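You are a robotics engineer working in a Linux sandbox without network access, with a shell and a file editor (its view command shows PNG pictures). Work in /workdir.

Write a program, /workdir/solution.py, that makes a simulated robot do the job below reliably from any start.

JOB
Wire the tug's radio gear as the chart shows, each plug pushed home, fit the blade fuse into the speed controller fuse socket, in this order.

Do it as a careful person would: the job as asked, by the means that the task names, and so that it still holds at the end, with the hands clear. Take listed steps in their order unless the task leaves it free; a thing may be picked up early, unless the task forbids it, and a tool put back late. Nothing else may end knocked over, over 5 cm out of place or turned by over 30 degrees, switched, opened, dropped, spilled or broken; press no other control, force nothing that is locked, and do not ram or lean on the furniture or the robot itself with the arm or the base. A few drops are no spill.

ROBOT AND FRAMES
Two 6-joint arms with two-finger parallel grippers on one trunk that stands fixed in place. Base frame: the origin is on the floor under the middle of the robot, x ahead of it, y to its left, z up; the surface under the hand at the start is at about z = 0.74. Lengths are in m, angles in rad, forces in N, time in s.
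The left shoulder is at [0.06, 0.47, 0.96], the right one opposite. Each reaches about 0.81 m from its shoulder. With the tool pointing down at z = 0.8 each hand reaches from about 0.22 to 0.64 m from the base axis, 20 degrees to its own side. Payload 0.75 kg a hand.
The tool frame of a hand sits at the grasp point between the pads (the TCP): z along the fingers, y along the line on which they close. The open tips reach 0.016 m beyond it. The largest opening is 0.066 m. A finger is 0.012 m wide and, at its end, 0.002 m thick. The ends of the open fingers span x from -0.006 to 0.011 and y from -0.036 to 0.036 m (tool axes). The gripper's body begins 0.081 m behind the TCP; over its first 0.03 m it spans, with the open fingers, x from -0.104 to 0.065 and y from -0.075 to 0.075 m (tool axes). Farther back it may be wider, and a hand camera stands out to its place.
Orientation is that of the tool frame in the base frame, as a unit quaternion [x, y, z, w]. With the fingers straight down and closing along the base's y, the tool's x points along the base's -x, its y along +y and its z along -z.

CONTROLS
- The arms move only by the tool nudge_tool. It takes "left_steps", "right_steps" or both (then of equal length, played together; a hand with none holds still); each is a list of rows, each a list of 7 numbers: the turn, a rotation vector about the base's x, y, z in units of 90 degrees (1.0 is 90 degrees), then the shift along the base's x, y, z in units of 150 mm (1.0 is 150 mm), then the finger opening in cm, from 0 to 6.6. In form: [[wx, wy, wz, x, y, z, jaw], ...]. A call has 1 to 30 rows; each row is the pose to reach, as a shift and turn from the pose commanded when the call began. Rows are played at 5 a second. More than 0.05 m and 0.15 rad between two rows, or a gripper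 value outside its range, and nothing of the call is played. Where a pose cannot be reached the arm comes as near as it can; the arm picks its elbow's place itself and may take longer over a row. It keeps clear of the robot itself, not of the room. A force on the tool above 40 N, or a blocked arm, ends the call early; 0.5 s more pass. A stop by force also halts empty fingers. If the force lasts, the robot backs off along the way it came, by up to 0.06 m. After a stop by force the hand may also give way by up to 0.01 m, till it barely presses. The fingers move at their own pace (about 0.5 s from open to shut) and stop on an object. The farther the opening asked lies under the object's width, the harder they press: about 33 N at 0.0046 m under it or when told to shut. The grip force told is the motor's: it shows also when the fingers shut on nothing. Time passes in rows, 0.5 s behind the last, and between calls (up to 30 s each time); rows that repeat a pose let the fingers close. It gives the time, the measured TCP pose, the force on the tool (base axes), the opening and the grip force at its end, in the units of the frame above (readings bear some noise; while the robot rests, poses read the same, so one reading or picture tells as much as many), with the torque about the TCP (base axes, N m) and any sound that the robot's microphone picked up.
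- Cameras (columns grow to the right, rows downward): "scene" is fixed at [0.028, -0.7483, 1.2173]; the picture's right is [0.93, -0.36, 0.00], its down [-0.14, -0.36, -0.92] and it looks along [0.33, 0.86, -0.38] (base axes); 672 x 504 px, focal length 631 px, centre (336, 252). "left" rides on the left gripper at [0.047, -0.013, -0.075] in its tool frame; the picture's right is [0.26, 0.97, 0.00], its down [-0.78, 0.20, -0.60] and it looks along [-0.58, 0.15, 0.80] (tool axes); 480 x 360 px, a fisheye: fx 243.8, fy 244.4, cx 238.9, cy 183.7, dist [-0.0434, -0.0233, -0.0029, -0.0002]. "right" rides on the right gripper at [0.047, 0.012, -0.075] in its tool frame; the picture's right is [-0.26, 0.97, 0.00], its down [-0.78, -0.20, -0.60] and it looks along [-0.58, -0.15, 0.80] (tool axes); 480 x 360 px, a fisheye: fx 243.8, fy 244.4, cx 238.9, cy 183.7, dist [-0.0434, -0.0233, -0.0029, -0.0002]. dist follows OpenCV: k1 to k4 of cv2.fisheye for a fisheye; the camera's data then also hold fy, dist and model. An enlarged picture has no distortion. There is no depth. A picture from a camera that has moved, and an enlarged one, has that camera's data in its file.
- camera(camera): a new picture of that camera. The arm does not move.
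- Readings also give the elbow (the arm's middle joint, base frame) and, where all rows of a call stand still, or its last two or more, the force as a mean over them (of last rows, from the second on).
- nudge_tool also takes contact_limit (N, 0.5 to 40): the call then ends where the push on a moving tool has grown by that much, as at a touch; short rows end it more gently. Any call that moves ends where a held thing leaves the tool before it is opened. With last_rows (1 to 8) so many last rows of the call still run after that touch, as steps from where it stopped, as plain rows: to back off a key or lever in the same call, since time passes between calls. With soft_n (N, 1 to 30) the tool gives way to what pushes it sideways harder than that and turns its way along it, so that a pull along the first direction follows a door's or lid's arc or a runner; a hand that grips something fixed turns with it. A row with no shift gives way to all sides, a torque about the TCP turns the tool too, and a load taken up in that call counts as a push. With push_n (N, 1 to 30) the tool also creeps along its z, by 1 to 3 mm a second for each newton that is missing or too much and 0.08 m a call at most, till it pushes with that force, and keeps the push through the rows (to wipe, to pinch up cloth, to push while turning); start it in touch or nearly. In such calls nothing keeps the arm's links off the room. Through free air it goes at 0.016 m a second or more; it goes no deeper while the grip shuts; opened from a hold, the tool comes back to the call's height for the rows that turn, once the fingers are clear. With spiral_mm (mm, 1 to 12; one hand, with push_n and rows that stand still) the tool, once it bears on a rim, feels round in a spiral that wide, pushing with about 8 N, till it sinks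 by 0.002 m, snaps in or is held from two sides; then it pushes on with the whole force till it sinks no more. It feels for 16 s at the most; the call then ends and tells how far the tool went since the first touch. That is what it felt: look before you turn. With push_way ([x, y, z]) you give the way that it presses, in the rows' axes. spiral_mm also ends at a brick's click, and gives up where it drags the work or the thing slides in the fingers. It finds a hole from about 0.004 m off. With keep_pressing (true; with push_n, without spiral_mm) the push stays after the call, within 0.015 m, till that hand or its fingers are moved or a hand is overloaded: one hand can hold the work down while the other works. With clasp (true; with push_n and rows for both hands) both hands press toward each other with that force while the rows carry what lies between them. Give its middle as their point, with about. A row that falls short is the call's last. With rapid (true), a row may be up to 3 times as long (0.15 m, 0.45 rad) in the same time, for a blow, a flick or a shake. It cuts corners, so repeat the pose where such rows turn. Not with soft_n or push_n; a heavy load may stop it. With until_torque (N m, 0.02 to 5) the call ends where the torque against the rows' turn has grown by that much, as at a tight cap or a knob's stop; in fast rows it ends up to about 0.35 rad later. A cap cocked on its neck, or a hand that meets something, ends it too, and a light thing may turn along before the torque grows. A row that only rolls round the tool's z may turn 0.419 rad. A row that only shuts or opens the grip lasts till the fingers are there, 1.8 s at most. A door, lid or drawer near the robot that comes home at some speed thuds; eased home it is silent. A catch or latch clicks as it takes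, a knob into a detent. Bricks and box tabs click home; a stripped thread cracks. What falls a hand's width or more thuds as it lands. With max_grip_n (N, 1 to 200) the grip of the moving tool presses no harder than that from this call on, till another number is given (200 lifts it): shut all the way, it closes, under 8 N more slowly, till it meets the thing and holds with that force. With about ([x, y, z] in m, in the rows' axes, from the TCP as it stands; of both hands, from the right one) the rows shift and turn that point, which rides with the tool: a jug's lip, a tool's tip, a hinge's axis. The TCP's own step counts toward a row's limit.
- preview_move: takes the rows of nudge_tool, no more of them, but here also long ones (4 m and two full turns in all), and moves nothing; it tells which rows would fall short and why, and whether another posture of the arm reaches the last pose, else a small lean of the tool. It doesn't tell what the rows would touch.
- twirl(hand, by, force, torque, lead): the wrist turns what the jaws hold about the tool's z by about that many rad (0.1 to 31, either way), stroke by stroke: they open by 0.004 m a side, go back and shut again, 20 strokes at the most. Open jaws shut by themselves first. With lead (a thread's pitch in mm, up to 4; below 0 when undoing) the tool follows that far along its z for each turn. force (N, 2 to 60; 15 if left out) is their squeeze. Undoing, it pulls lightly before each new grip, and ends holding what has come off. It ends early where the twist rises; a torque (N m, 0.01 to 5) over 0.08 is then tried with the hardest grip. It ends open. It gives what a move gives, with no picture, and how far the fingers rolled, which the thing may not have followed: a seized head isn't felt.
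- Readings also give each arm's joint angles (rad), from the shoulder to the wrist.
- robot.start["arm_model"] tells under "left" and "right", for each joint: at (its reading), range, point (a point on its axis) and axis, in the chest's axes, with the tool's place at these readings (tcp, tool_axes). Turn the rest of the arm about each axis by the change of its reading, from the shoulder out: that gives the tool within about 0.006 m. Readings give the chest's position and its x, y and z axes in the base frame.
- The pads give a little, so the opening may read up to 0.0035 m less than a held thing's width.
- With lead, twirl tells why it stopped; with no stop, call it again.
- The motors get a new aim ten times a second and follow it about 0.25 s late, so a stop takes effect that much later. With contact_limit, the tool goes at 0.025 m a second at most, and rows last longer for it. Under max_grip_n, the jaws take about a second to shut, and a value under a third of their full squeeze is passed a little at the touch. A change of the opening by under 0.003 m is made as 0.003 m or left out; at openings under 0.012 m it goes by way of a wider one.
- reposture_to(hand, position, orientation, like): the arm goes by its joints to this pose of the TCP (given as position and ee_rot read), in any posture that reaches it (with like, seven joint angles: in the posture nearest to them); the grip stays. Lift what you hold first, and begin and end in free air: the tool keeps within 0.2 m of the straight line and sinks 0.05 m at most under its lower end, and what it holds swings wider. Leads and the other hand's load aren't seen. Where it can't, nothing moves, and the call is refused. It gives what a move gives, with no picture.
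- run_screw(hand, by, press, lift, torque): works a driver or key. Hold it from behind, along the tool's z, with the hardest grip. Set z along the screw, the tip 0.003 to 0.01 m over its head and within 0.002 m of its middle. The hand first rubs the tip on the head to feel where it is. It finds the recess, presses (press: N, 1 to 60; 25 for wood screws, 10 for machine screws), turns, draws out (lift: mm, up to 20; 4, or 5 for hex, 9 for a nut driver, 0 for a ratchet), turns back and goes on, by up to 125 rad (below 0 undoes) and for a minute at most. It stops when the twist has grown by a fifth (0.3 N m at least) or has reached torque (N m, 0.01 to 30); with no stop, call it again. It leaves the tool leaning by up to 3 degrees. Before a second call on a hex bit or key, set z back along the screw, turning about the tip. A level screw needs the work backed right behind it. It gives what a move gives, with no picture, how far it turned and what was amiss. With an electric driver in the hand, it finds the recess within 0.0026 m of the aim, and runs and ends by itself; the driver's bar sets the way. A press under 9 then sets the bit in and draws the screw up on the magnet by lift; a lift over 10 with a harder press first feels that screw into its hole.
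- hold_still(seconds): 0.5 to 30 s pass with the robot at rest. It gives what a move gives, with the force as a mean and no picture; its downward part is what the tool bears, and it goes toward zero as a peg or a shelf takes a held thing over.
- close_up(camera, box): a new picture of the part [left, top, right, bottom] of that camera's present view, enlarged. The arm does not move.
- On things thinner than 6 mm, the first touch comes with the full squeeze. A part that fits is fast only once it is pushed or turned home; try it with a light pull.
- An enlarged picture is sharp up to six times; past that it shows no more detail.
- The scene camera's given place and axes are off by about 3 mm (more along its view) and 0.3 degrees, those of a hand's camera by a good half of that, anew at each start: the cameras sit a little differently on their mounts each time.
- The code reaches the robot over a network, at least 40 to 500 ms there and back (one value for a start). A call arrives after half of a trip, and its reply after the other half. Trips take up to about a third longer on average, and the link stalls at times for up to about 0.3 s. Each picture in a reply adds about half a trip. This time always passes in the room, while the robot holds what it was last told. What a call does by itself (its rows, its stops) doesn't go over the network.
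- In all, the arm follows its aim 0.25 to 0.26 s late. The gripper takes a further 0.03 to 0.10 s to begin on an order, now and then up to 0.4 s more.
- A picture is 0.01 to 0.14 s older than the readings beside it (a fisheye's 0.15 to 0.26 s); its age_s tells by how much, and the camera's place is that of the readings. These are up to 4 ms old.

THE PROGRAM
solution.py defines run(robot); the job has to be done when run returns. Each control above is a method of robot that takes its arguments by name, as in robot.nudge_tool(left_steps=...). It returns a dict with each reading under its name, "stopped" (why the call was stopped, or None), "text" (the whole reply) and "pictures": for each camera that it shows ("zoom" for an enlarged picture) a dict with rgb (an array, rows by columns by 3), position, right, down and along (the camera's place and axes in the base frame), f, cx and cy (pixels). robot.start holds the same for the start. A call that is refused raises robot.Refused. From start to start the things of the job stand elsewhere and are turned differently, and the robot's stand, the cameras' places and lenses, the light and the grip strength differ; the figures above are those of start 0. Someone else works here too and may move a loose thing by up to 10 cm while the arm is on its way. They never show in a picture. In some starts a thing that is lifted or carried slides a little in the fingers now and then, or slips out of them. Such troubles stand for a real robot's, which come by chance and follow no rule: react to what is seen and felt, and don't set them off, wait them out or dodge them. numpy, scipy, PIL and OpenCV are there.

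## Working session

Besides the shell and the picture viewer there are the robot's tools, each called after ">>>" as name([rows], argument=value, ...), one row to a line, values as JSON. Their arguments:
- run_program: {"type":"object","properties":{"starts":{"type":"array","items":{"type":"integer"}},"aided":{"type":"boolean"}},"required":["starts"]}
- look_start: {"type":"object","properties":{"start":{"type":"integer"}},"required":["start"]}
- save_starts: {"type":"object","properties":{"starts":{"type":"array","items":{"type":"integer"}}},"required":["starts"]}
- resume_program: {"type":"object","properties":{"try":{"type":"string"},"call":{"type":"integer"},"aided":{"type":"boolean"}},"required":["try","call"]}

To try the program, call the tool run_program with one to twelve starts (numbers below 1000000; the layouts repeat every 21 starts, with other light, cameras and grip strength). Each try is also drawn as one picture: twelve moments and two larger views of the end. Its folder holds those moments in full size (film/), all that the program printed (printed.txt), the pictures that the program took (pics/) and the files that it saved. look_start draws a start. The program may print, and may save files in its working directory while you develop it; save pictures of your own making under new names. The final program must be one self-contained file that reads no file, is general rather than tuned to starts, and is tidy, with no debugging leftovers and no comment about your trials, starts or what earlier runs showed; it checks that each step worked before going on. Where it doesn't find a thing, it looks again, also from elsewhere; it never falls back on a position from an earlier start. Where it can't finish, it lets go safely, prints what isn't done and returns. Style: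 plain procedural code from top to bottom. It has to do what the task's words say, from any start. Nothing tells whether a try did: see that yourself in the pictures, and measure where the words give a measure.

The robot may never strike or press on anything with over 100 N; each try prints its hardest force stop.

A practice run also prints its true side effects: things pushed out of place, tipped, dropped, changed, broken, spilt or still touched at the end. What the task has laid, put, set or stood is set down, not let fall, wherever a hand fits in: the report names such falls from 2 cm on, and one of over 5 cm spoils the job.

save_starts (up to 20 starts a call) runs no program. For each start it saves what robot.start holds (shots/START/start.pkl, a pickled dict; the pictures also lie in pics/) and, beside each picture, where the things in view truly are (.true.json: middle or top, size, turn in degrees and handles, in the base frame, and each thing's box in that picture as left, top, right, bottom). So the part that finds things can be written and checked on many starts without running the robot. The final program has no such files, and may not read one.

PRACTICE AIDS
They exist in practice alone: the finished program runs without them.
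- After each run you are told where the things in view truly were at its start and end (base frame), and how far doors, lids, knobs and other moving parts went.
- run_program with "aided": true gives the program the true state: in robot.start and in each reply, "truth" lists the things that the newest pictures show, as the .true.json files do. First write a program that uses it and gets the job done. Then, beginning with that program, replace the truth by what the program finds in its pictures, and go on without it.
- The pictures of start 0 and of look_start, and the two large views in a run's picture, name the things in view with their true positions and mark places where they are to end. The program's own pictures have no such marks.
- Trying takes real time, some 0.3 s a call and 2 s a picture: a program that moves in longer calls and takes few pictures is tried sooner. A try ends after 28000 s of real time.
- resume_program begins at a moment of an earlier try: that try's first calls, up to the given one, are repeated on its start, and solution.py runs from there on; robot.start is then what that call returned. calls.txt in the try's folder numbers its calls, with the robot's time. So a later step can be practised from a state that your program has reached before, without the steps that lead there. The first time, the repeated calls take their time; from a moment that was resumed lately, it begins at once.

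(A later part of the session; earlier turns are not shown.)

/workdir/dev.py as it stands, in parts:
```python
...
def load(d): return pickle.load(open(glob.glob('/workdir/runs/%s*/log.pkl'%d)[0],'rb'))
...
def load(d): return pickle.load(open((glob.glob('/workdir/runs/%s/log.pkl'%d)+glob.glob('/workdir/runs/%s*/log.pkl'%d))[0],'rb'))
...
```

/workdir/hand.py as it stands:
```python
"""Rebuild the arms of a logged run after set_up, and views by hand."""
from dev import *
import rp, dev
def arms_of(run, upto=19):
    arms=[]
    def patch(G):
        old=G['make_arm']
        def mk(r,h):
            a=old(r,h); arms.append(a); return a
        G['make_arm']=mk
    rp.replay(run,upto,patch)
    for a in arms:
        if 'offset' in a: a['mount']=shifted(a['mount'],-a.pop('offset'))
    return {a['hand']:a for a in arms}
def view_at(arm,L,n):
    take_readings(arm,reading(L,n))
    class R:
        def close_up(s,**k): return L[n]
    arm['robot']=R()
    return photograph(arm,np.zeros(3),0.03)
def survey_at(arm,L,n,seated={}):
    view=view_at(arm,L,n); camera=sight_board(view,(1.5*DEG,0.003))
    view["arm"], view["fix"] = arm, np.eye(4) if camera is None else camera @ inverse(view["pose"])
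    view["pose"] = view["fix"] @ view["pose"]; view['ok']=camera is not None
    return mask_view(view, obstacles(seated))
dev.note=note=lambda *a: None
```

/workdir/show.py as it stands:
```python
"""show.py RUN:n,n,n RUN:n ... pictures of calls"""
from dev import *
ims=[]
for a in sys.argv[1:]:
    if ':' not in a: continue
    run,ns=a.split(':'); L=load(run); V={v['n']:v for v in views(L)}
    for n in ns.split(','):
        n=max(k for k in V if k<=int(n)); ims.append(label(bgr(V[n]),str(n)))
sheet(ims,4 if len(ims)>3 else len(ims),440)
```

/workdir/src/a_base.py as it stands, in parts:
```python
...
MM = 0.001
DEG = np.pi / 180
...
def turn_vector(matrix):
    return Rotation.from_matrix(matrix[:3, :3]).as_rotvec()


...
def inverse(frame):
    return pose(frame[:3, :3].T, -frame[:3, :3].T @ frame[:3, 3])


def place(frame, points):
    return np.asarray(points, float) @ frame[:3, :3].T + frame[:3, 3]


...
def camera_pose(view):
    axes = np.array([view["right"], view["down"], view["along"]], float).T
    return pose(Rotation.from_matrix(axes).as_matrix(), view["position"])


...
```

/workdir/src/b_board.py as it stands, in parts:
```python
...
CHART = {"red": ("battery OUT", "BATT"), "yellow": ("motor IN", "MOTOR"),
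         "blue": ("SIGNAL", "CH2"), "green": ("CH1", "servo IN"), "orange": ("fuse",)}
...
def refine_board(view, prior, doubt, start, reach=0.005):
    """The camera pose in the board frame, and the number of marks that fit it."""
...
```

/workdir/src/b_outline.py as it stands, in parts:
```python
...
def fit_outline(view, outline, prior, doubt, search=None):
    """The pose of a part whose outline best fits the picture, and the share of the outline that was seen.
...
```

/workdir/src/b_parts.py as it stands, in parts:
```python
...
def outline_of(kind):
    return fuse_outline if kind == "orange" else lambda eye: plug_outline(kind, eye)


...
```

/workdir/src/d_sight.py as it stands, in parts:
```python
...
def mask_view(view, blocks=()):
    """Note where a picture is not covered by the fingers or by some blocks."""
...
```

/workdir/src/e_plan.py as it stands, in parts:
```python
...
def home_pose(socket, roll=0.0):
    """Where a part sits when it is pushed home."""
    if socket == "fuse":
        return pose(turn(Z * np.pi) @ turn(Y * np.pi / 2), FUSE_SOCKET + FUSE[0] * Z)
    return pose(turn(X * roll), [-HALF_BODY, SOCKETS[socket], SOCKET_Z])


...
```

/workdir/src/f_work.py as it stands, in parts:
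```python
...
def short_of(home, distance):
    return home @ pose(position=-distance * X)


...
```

View /workdir/tmp/b.png

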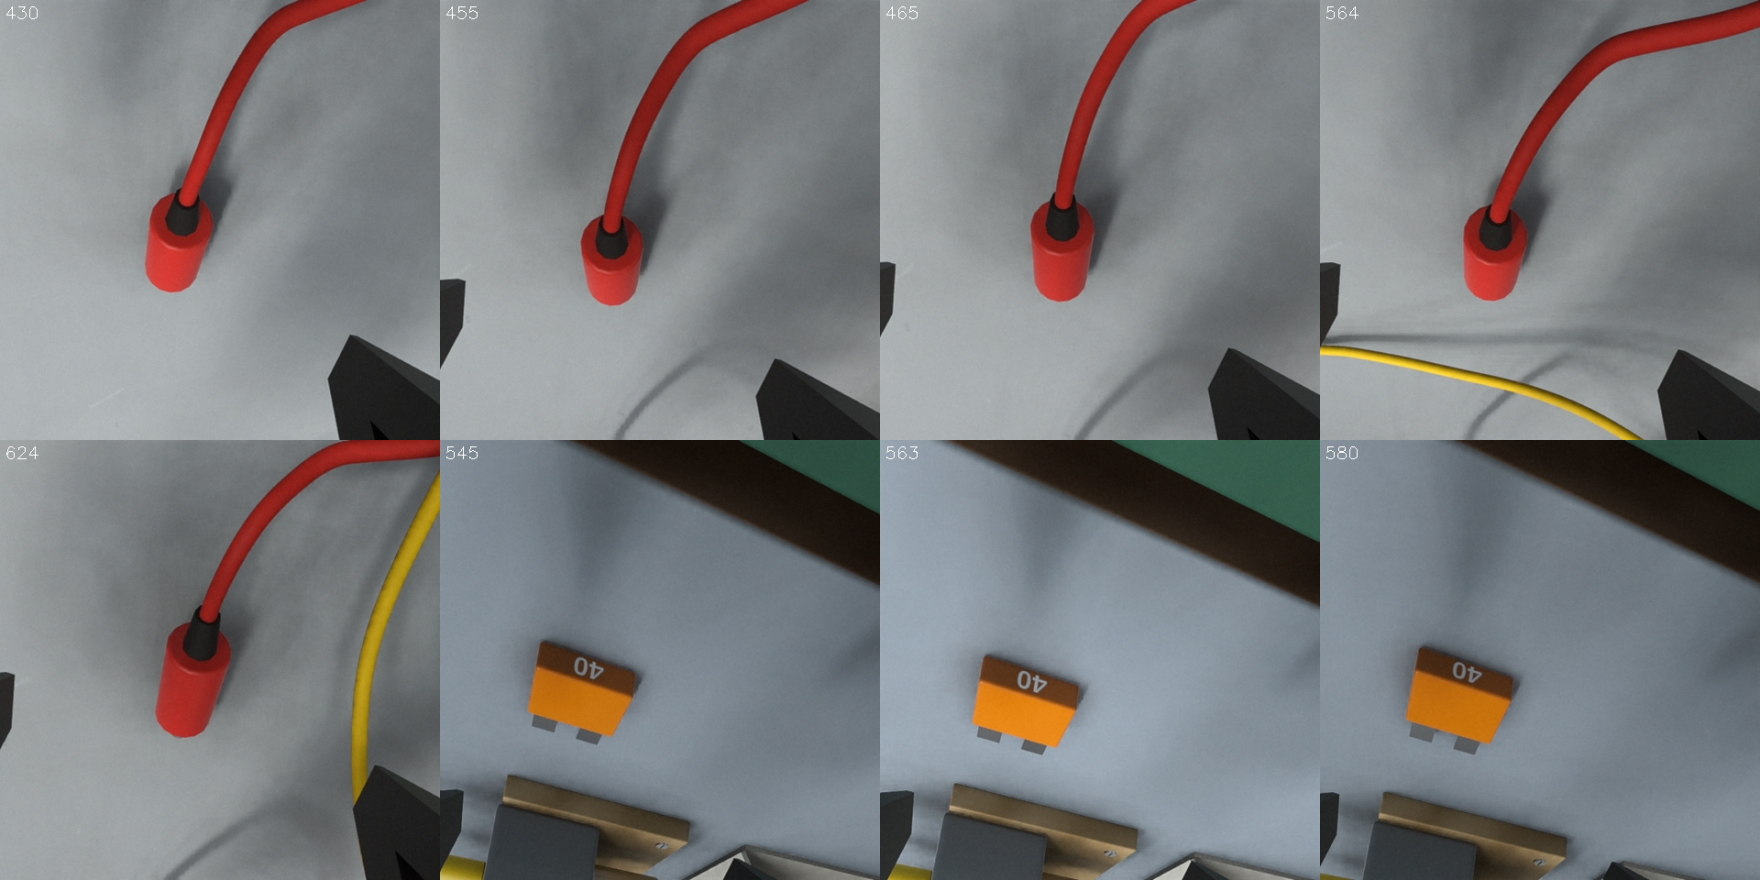

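View /workdir/tmp/a.png

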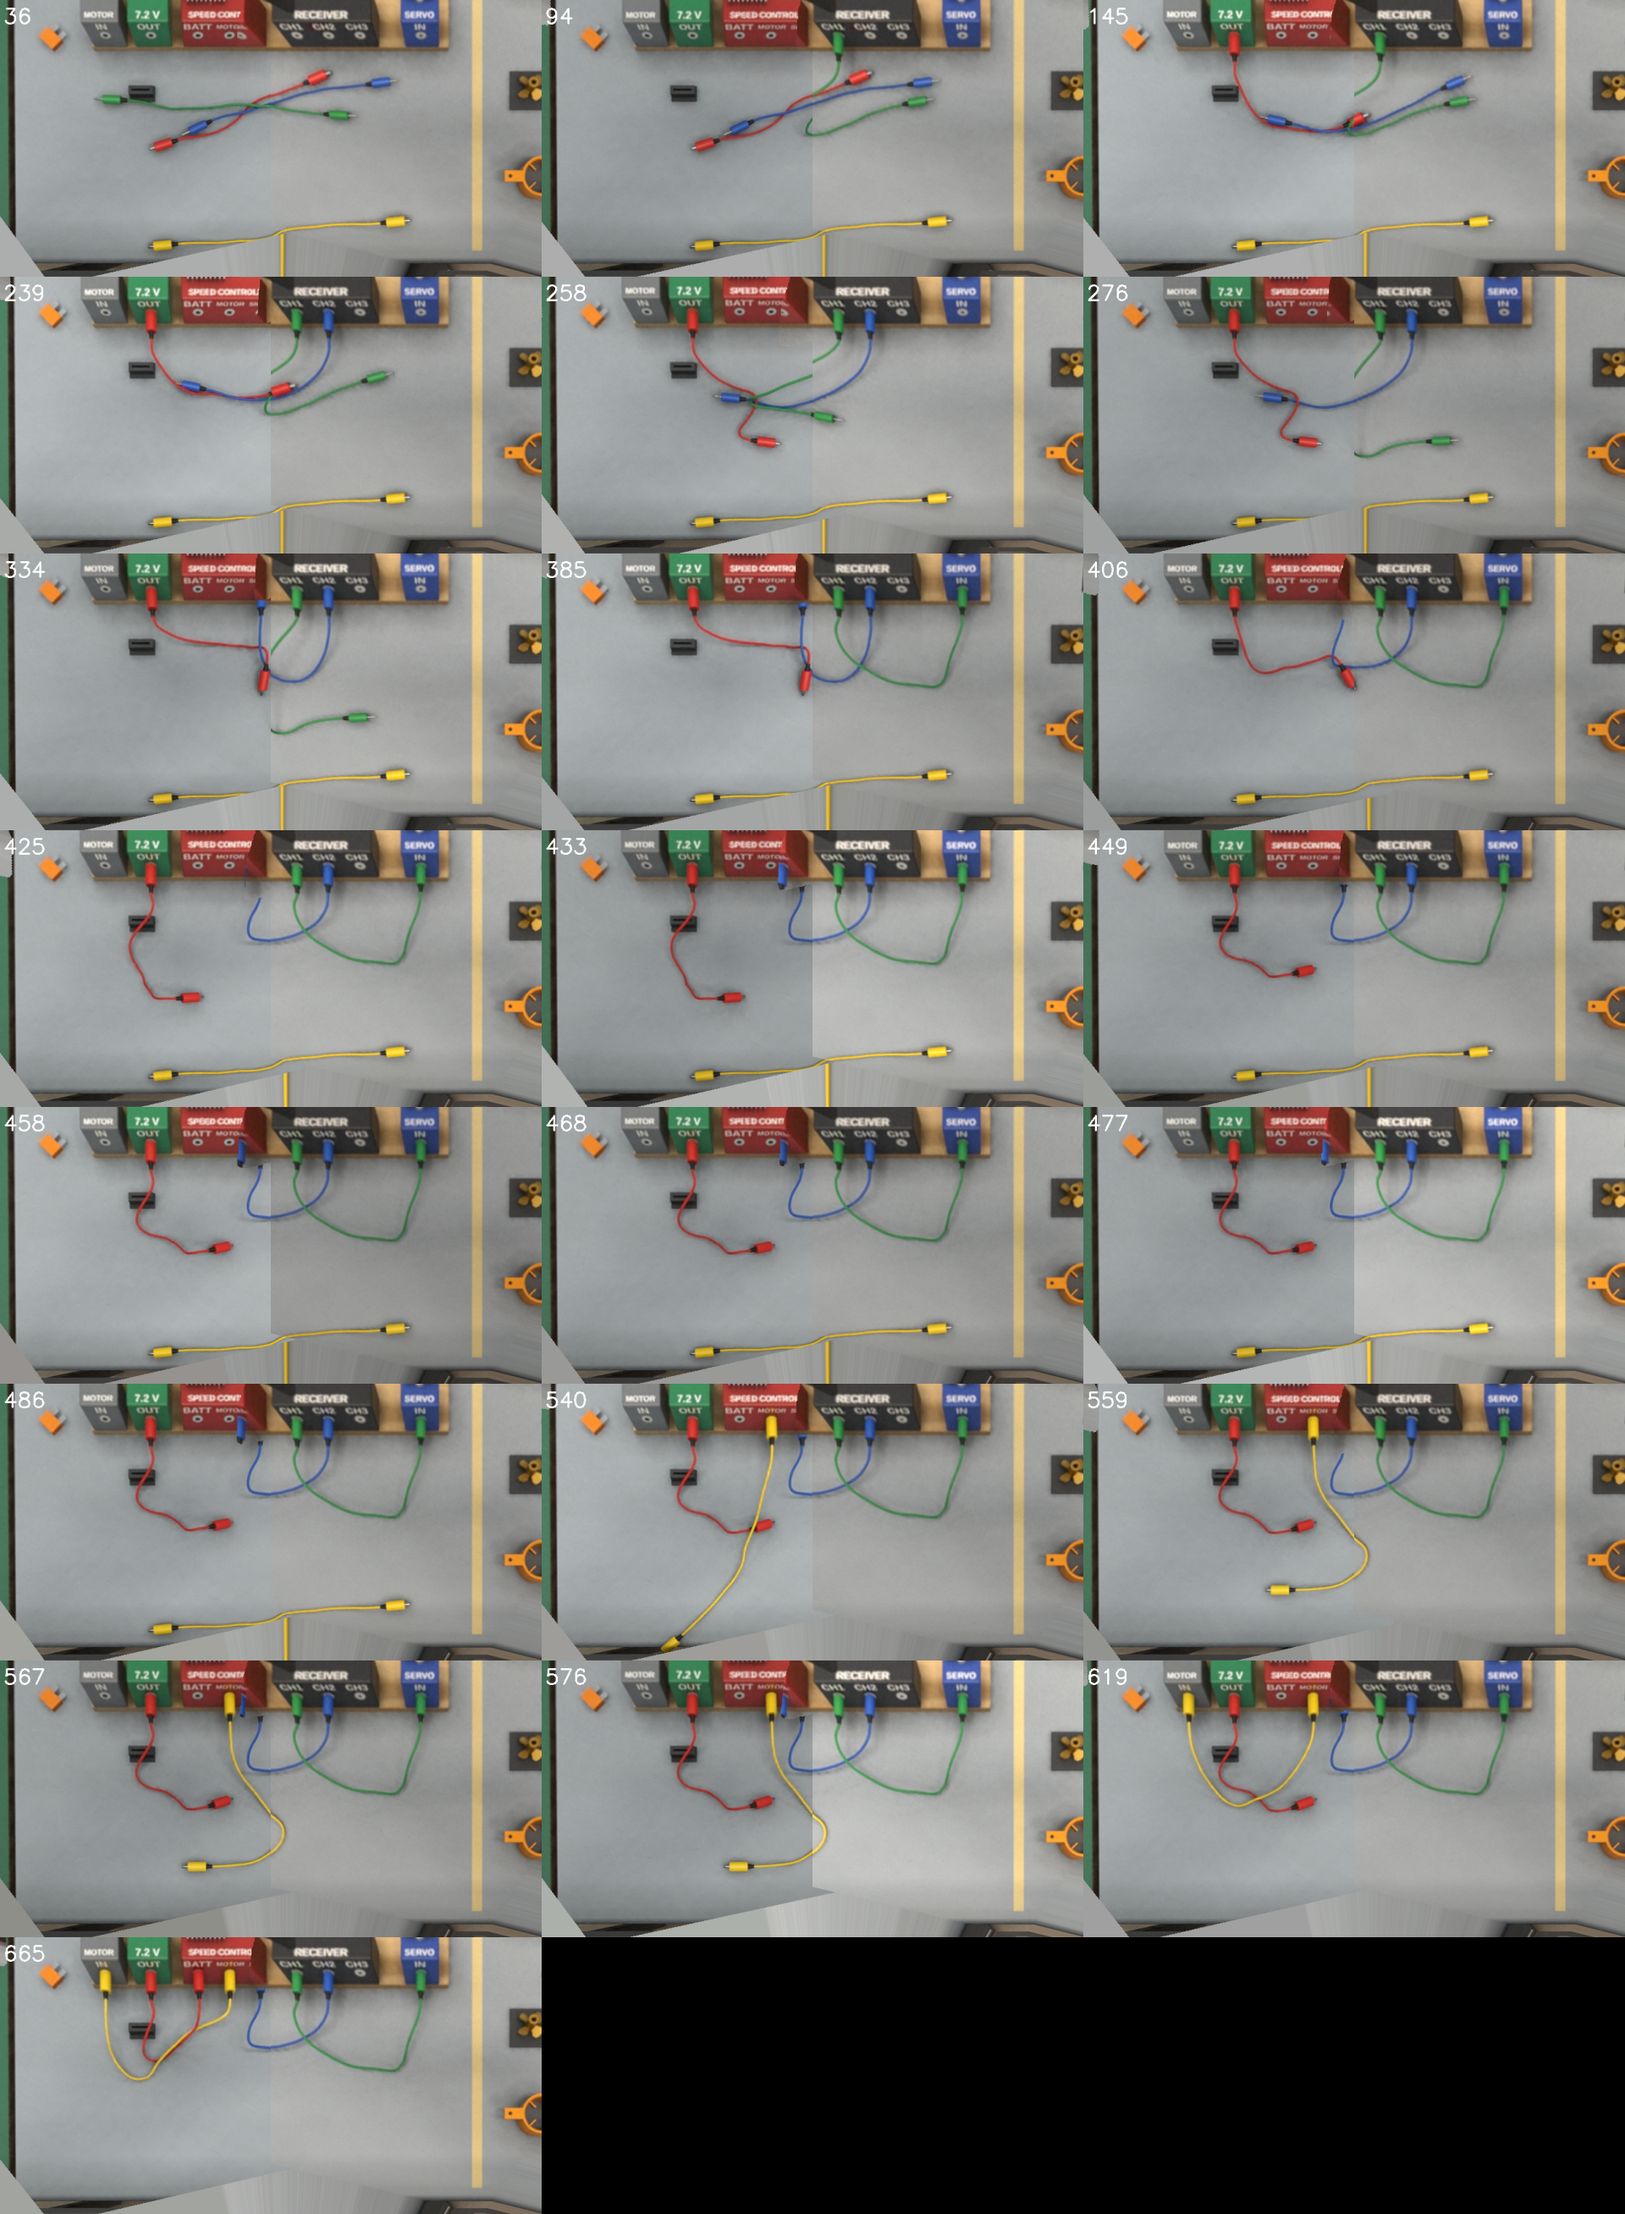

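```bash
cd /workdir; for s in 027_start0 027_start2 027_start12 029_start1 029_start3 029_start4 029_start5 029_start8 029_start13 029_start17 029_start18; do echo $s $(grep SURVEY runs/$s/notes.txt | sed -E "s/SURVEY (set\(\)|\{[^}]*\}).*/\1/" | grep -v "set()" | tr '\n' ' ' | cut -c1-150); done; ./py show.py 029_start3:17,18,70,71,72,123 029_start1:39,40,41 029_start5:38,39,40 029_start8:39,40,41 029_start18:36
```

```text
027_start0
027_start2
027_start12
029_start1 [20] {'blue', 'red'} [41] {'blue', 'red'}
029_start3 [18] {'yellow'} [123] {'yellow'} [318] {'yellow'}
029_start4
029_start5 [19] {'blue', 'green'} [40] {'blue', 'green'} [59] {'green'} [170] {'green'} [222] {'green'}
029_start8 [18] {'red'} [41] {'red'}
029_start13
029_start17 [20] {'yellow'} [40] {'yellow'} [145] {'yellow'} [248] {'yellow'}
029_start18 [18] {'green', 'yellow'} [37] {'green', 'yellow'} [152] {'green', 'yellow'} [259] {'yellow'}
```

View /workdir/tmp/a.png

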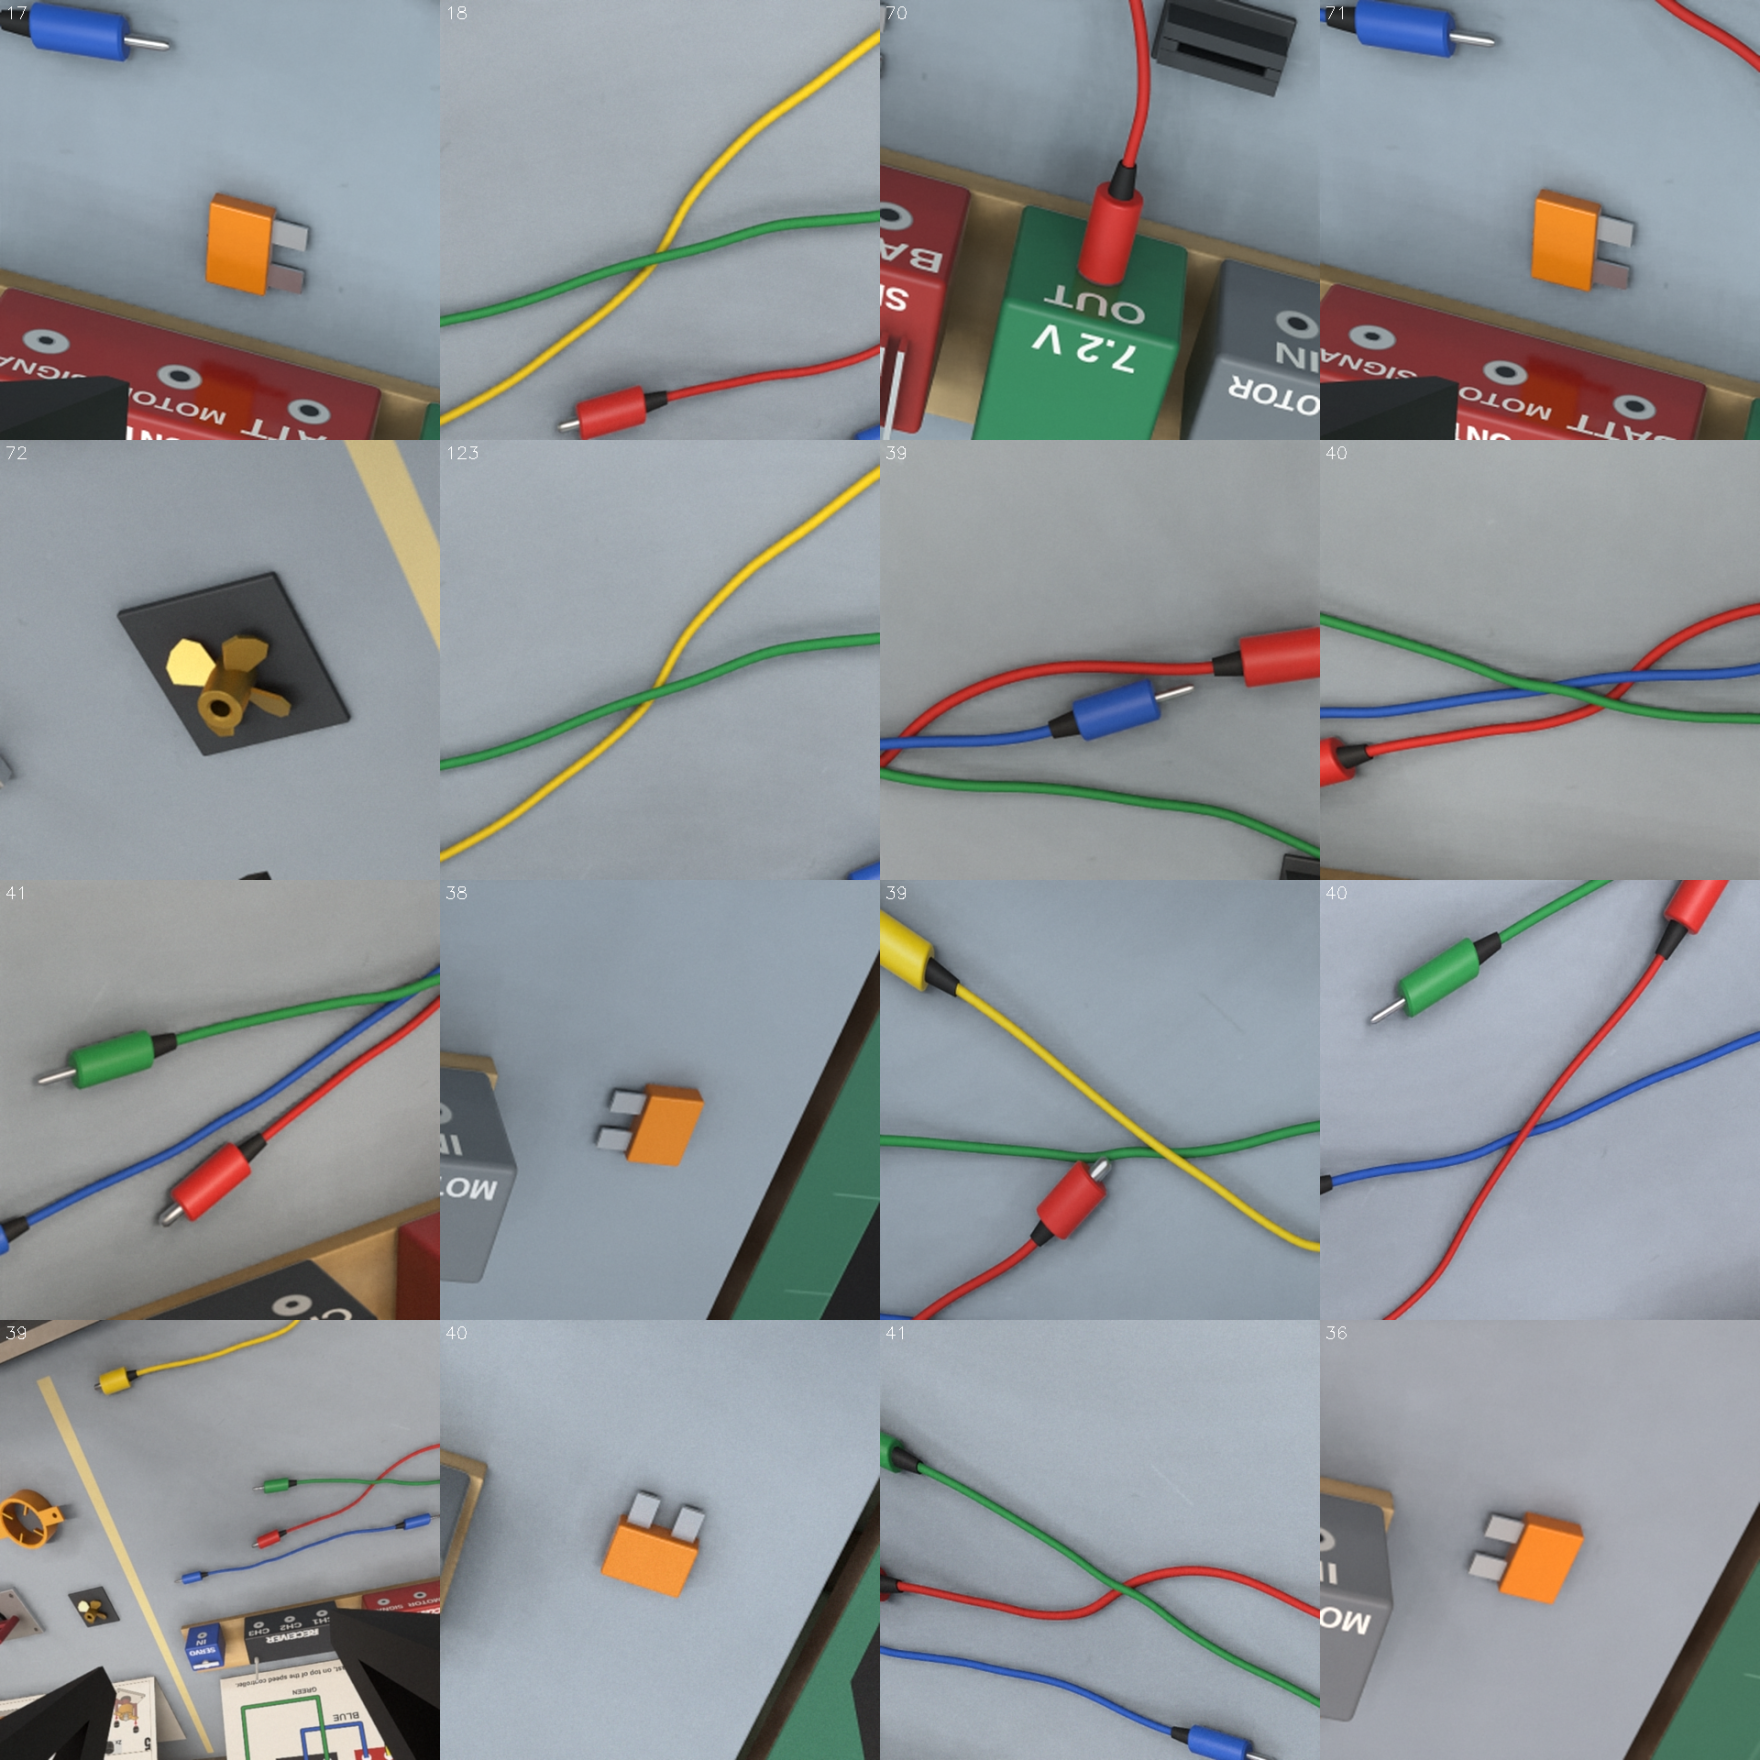

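```bash
cd /workdir; cat > t22.py <<'E'
from hand import *
import re
out=[]
for run in ['027_start0','029_start1','029_start3','029_start4','029_start5','029_start8','029_start13','029_start18']:
    L=load(run); A=arms_of(run); cache={}
    for l in open('runs/%s/notes.txt'%run):
        m=re.match(r'\[(\d+)\] inspect (.*) (-?[\d.]+) ([\d.]+)$',l)
        if not m or float(m[4])<0.35: continue
        n,socket=int(m[1]),m[2]; h=L[n]['kw']['camera']; kind=[k for k in CHART if socket in CHART[k]][0]
        w=max(k for k in range(n) if L[k]['name']=='close_up' and L[k]['kw']['camera']==h and L[k]['kw']['box'][2]-L[k]['kw']['box'][0]>150)
        if w not in cache: cache[w]=survey_at(A[h],L,w)
        wide=cache[w]; v=view_at(A[h],L,n); v['pose']=wide['fix']@v['pose']; mask_view(v)
        home=home_pose(socket); t=[t for t in L[n]['truth'] if t['name']==('blade fuse' if kind=='orange' else kind+' plug')]
        yo={1:.1,5:.05,8:-.1,17:-.1}.get(int(run.split('start')[1]),0)
        t=min(t,key=lambda t:abs(t['centre'][1]-yo-home[1,3])+abs(t['centre'][2]-0.782),default=None)
        out.append(dict(run=run,n=n,socket=socket,kind=kind,view={k:v[k] for k in v},logged=float(m[3]),truth=t and t['centre'],ok=wide['ok'],moved=(np.array(v['position'])-wide['position'])/MM,turned=turn_vector(camera_pose(v)@inverse(camera_pose(wide)))/DEG))
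pickle.dump(out,open('tmp/insp.pkl','wb'))
E
./py t22.py; cat > t23.py <<'E'
from hand import *
def fit(v,kind,socket):
    home=home_pose(socket)
    found, seen = fit_outline(v, outline_of(kind), short_of(home, 0.003), [1e-4, 0.02, 0.03, 0.008, 0.002, 0.0003],{3: (0.008, 17), 4: (0.003, 7)})
    return -place(inverse(home), found[:3, 3])[0]/MM,seen
R=[]
for c in pickle.load(open('tmp/insp.pkl','rb')):
    v=c['view']; a=fit(v,c['kind'],c['socket'])
    cam,k=refine_board(v,v['pose'],(0.3*DEG,0.0005),v['pose'],0.005)
    b=fit({**v,'pose':cam},c['kind'],c['socket'])
    R.append((a[0],b[0]))
    if abs(a[0])>0.7 or abs(b[0])>0.7 or k==0: print(c['run'],c['n'],c['socket'],'log',c['logged'],'now %.1f'%a[0],'ref %.1f'%b[0],k,'truth',c['truth'] and c['truth'][0],c['ok'],np.round(c['moved'],1),np.round(c['turned'],2))
R=np.array(R); print(len(R),np.median(R,0),np.median(abs(R-np.median(R,0)),0)*1.48)
E
./py t23.py
```

```text
027_start0 370 CH1 log 0.7 now 0.7 ref 0.9 3 truth 0.502 True [ 0.   0.  -0.1] [-0. -0.  0.]
027_start0 477 CH2 log 0.1 now 0.2 ref 0.7 5 truth 0.503 True [0. 0. 0.] [0. 0. 0.]
027_start0 478 SIGNAL log 1.6 now 1.6 ref 1.7 3 truth 0.501 True [0. 0. 0.] [0. 0. 0.]
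027_start0 480 BATT log -0.6 now -0.9 ref -0.1 3 truth 0.5 True [ 0.   0.  -0.3] [0.05 0.02 0.01]
027_start0 482 CH1 log 0.6 now 0.6 ref 0.9 3 truth 0.502 True [0. 0. 0.] [0. 0. 0.]
027_start0 532 CH2 log 0.2 now 0.1 ref 0.7 5 truth 0.503 True [0. 0. 0.] [0. 0. 0.]
027_start0 533 SIGNAL log 1.6 now 1.6 ref 1.7 3 truth 0.501 True [0. 0. 0.] [0. 0. 0.]
027_start0 534 battery OUT log -0.4 now -0.7 ref 0.0 4 truth 0.5 True [ 0.   0.  -0.3] [ 0.04  0.02 -0.01]
027_start0 535 BATT log -0.6 now -1.1 ref -0.1 2 truth 0.5 True [ 0.  -0.1 -0.4] [ 0.05  0.02 -0.01]
027_start0 537 CH1 log 0.6 now 0.7 ref 0.9 3 truth 0.502 True [0. 0. 0.] [ 0. -0. -0.]
029_start1 668 CH1 log 1.7 now 1.7 ref 2.2 3 truth 0.501 True [0.  0.1 0. ] [0. 0. 0.]
029_start1 669 battery OUT log 1.2 now 1.3 ref 1.6 4 truth 0.5 True [0.1 0.  0.1] [-0.01  0.    0.01]
029_start1 670 CH2 log 0.5 now 0.5 ref 1.0 5 truth 0.502 True [0.  0.1 0. ] [0. 0. 0.]
029_start1 752 battery OUT log 1.3 now 1.1 ref 1.5 3 truth 0.5 True [ 0.   0.  -0.1] [0.   0.02 0.01]
029_start1 753 CH2 log 0.6 now 1.0 ref 1.0 5 truth 0.502 True [0.  0.  0.2] [ 0.02 -0.03 -0.01]
029_start1 758 CH1 log -0.1 now 0.9 ref 0.5 3 truth 0.503 True [ 0.  -0.1  0.4] [ 0.05 -0.06 -0.01]
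029_start3 674 battery OUT log 1.0 now 1.2 ref 1.3 3 truth 0.5 True [0.  0.1 0.1] [-0.02 -0.01  0.01]
029_start3 675 BATT log 0.4 now 0.7 ref 0.7 1 truth 0.5 True [0.1 0.1 0.2] [-0.02 -0.01  0.01]
029_start3 677 SIGNAL log 0.4 now 0.9 ref 0.5 1 truth 0.503 True [0.1 0.1 0.2] [-0.04 -0.02  0.02]
029_start3 678 servo IN log 0.7 now 0.7 ref 1.2 2 truth 0.502 True [0. 0. 0.] [0. 0. 0.]
029_start3 680 CH1 log 0.6 now 1.4 ref 1.0 4 truth 0.502 True [0.1 0.2 0.3] [-0.05 -0.02  0.03]
029_start4 131 battery OUT log -0.9 now -1.2 ref -0.1 5 truth 0.501 True [ 0.   0.  -0.1] [-0.01  0.02 -0.01]
029_start4 453 MOTOR log -0.8 now -0.7 ref 0.1 3 truth 0.5 True [0.  0.  0.1] [-0.01  0.    0.  ]
029_start4 560 BATT log 0.3 now 0.3 ref 0.7 3 truth 0.5 True [0. 0. 0.] [0. 0. 0.]
029_start5 217 motor IN log 1.7 now 1.8 ref 0.4 4 truth 0.5 True [0. 0. 0.] [-0.01 -0.01 -0.01]
029_start5 531 BATT log -0.9 now -0.9 ref -0.2 3 truth 0.5 True [0. 0. 0.] [-0. -0. -0.]
029_start5 704 fuse log 1.0 now 1.0 ref 0.4 3 truth 0.555 True [0. 0. 0.] [0. 0. 0.]
029_start5 710 CH1 log -0.5 now -1.2 ref 0.1 2 truth 0.503 True [-0.1  0.2 -1.4] [-0.01  0.05 -0.09]
029_start8 158 BATT log -0.8 now -0.8 ref -0.4 5 truth 0.5 True [0. 0. 0.] [-0. -0. -0.]
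029_start8 212 battery OUT log -2.0 now -2.3 ref -0.3 5 truth 0.5 True [ 0.   0.  -0.3] [ 0.03  0.01 -0.01]
029_start8 570 CH1 log 2.4 now 2.0 ref 2.1 6 truth 0.501 True [ 0.1 -0.1 -0.3] [ 0.02  0.02 -0.01]
029_start13 571 fuse log 0.4 now 1.1 ref 0.0 2 truth 0.555 True [0. 0. 0.] [ 0.    0.01 -0.  ]
029_start18 149 SIGNAL log -3.0 now -1.6 ref 0.2 4 truth 0.503 True [ 0.2  0.  -0.2] [ 0.09 -0.11  0.07]
029_start18 202 battery OUT log 1.1 now 1.2 ref 0.4 5 truth 0.501 True [0.  0.  0.1] [-0.01 -0.01  0.  ]
029_start18 256 BATT log 0.5 now 0.6 ref 0.7 4 truth 0.5 True [ 0.  -0.1  0. ] [-0.01 -0.01  0.  ]
029_start18 372 CH1 log -0.9 now -1.0 ref 0.1 3 truth 0.503 True [-0.1  0.   0. ] [-0.  0.  0.]
029_start18 474 BATT log 1.0 now 0.8 ref 0.8 3 truth 0.5 True [ 0.   0.  -0.2] [ 0.02  0.   -0.01]
177 [-0.0609  0.2153] [0.4444 0.2276]
```

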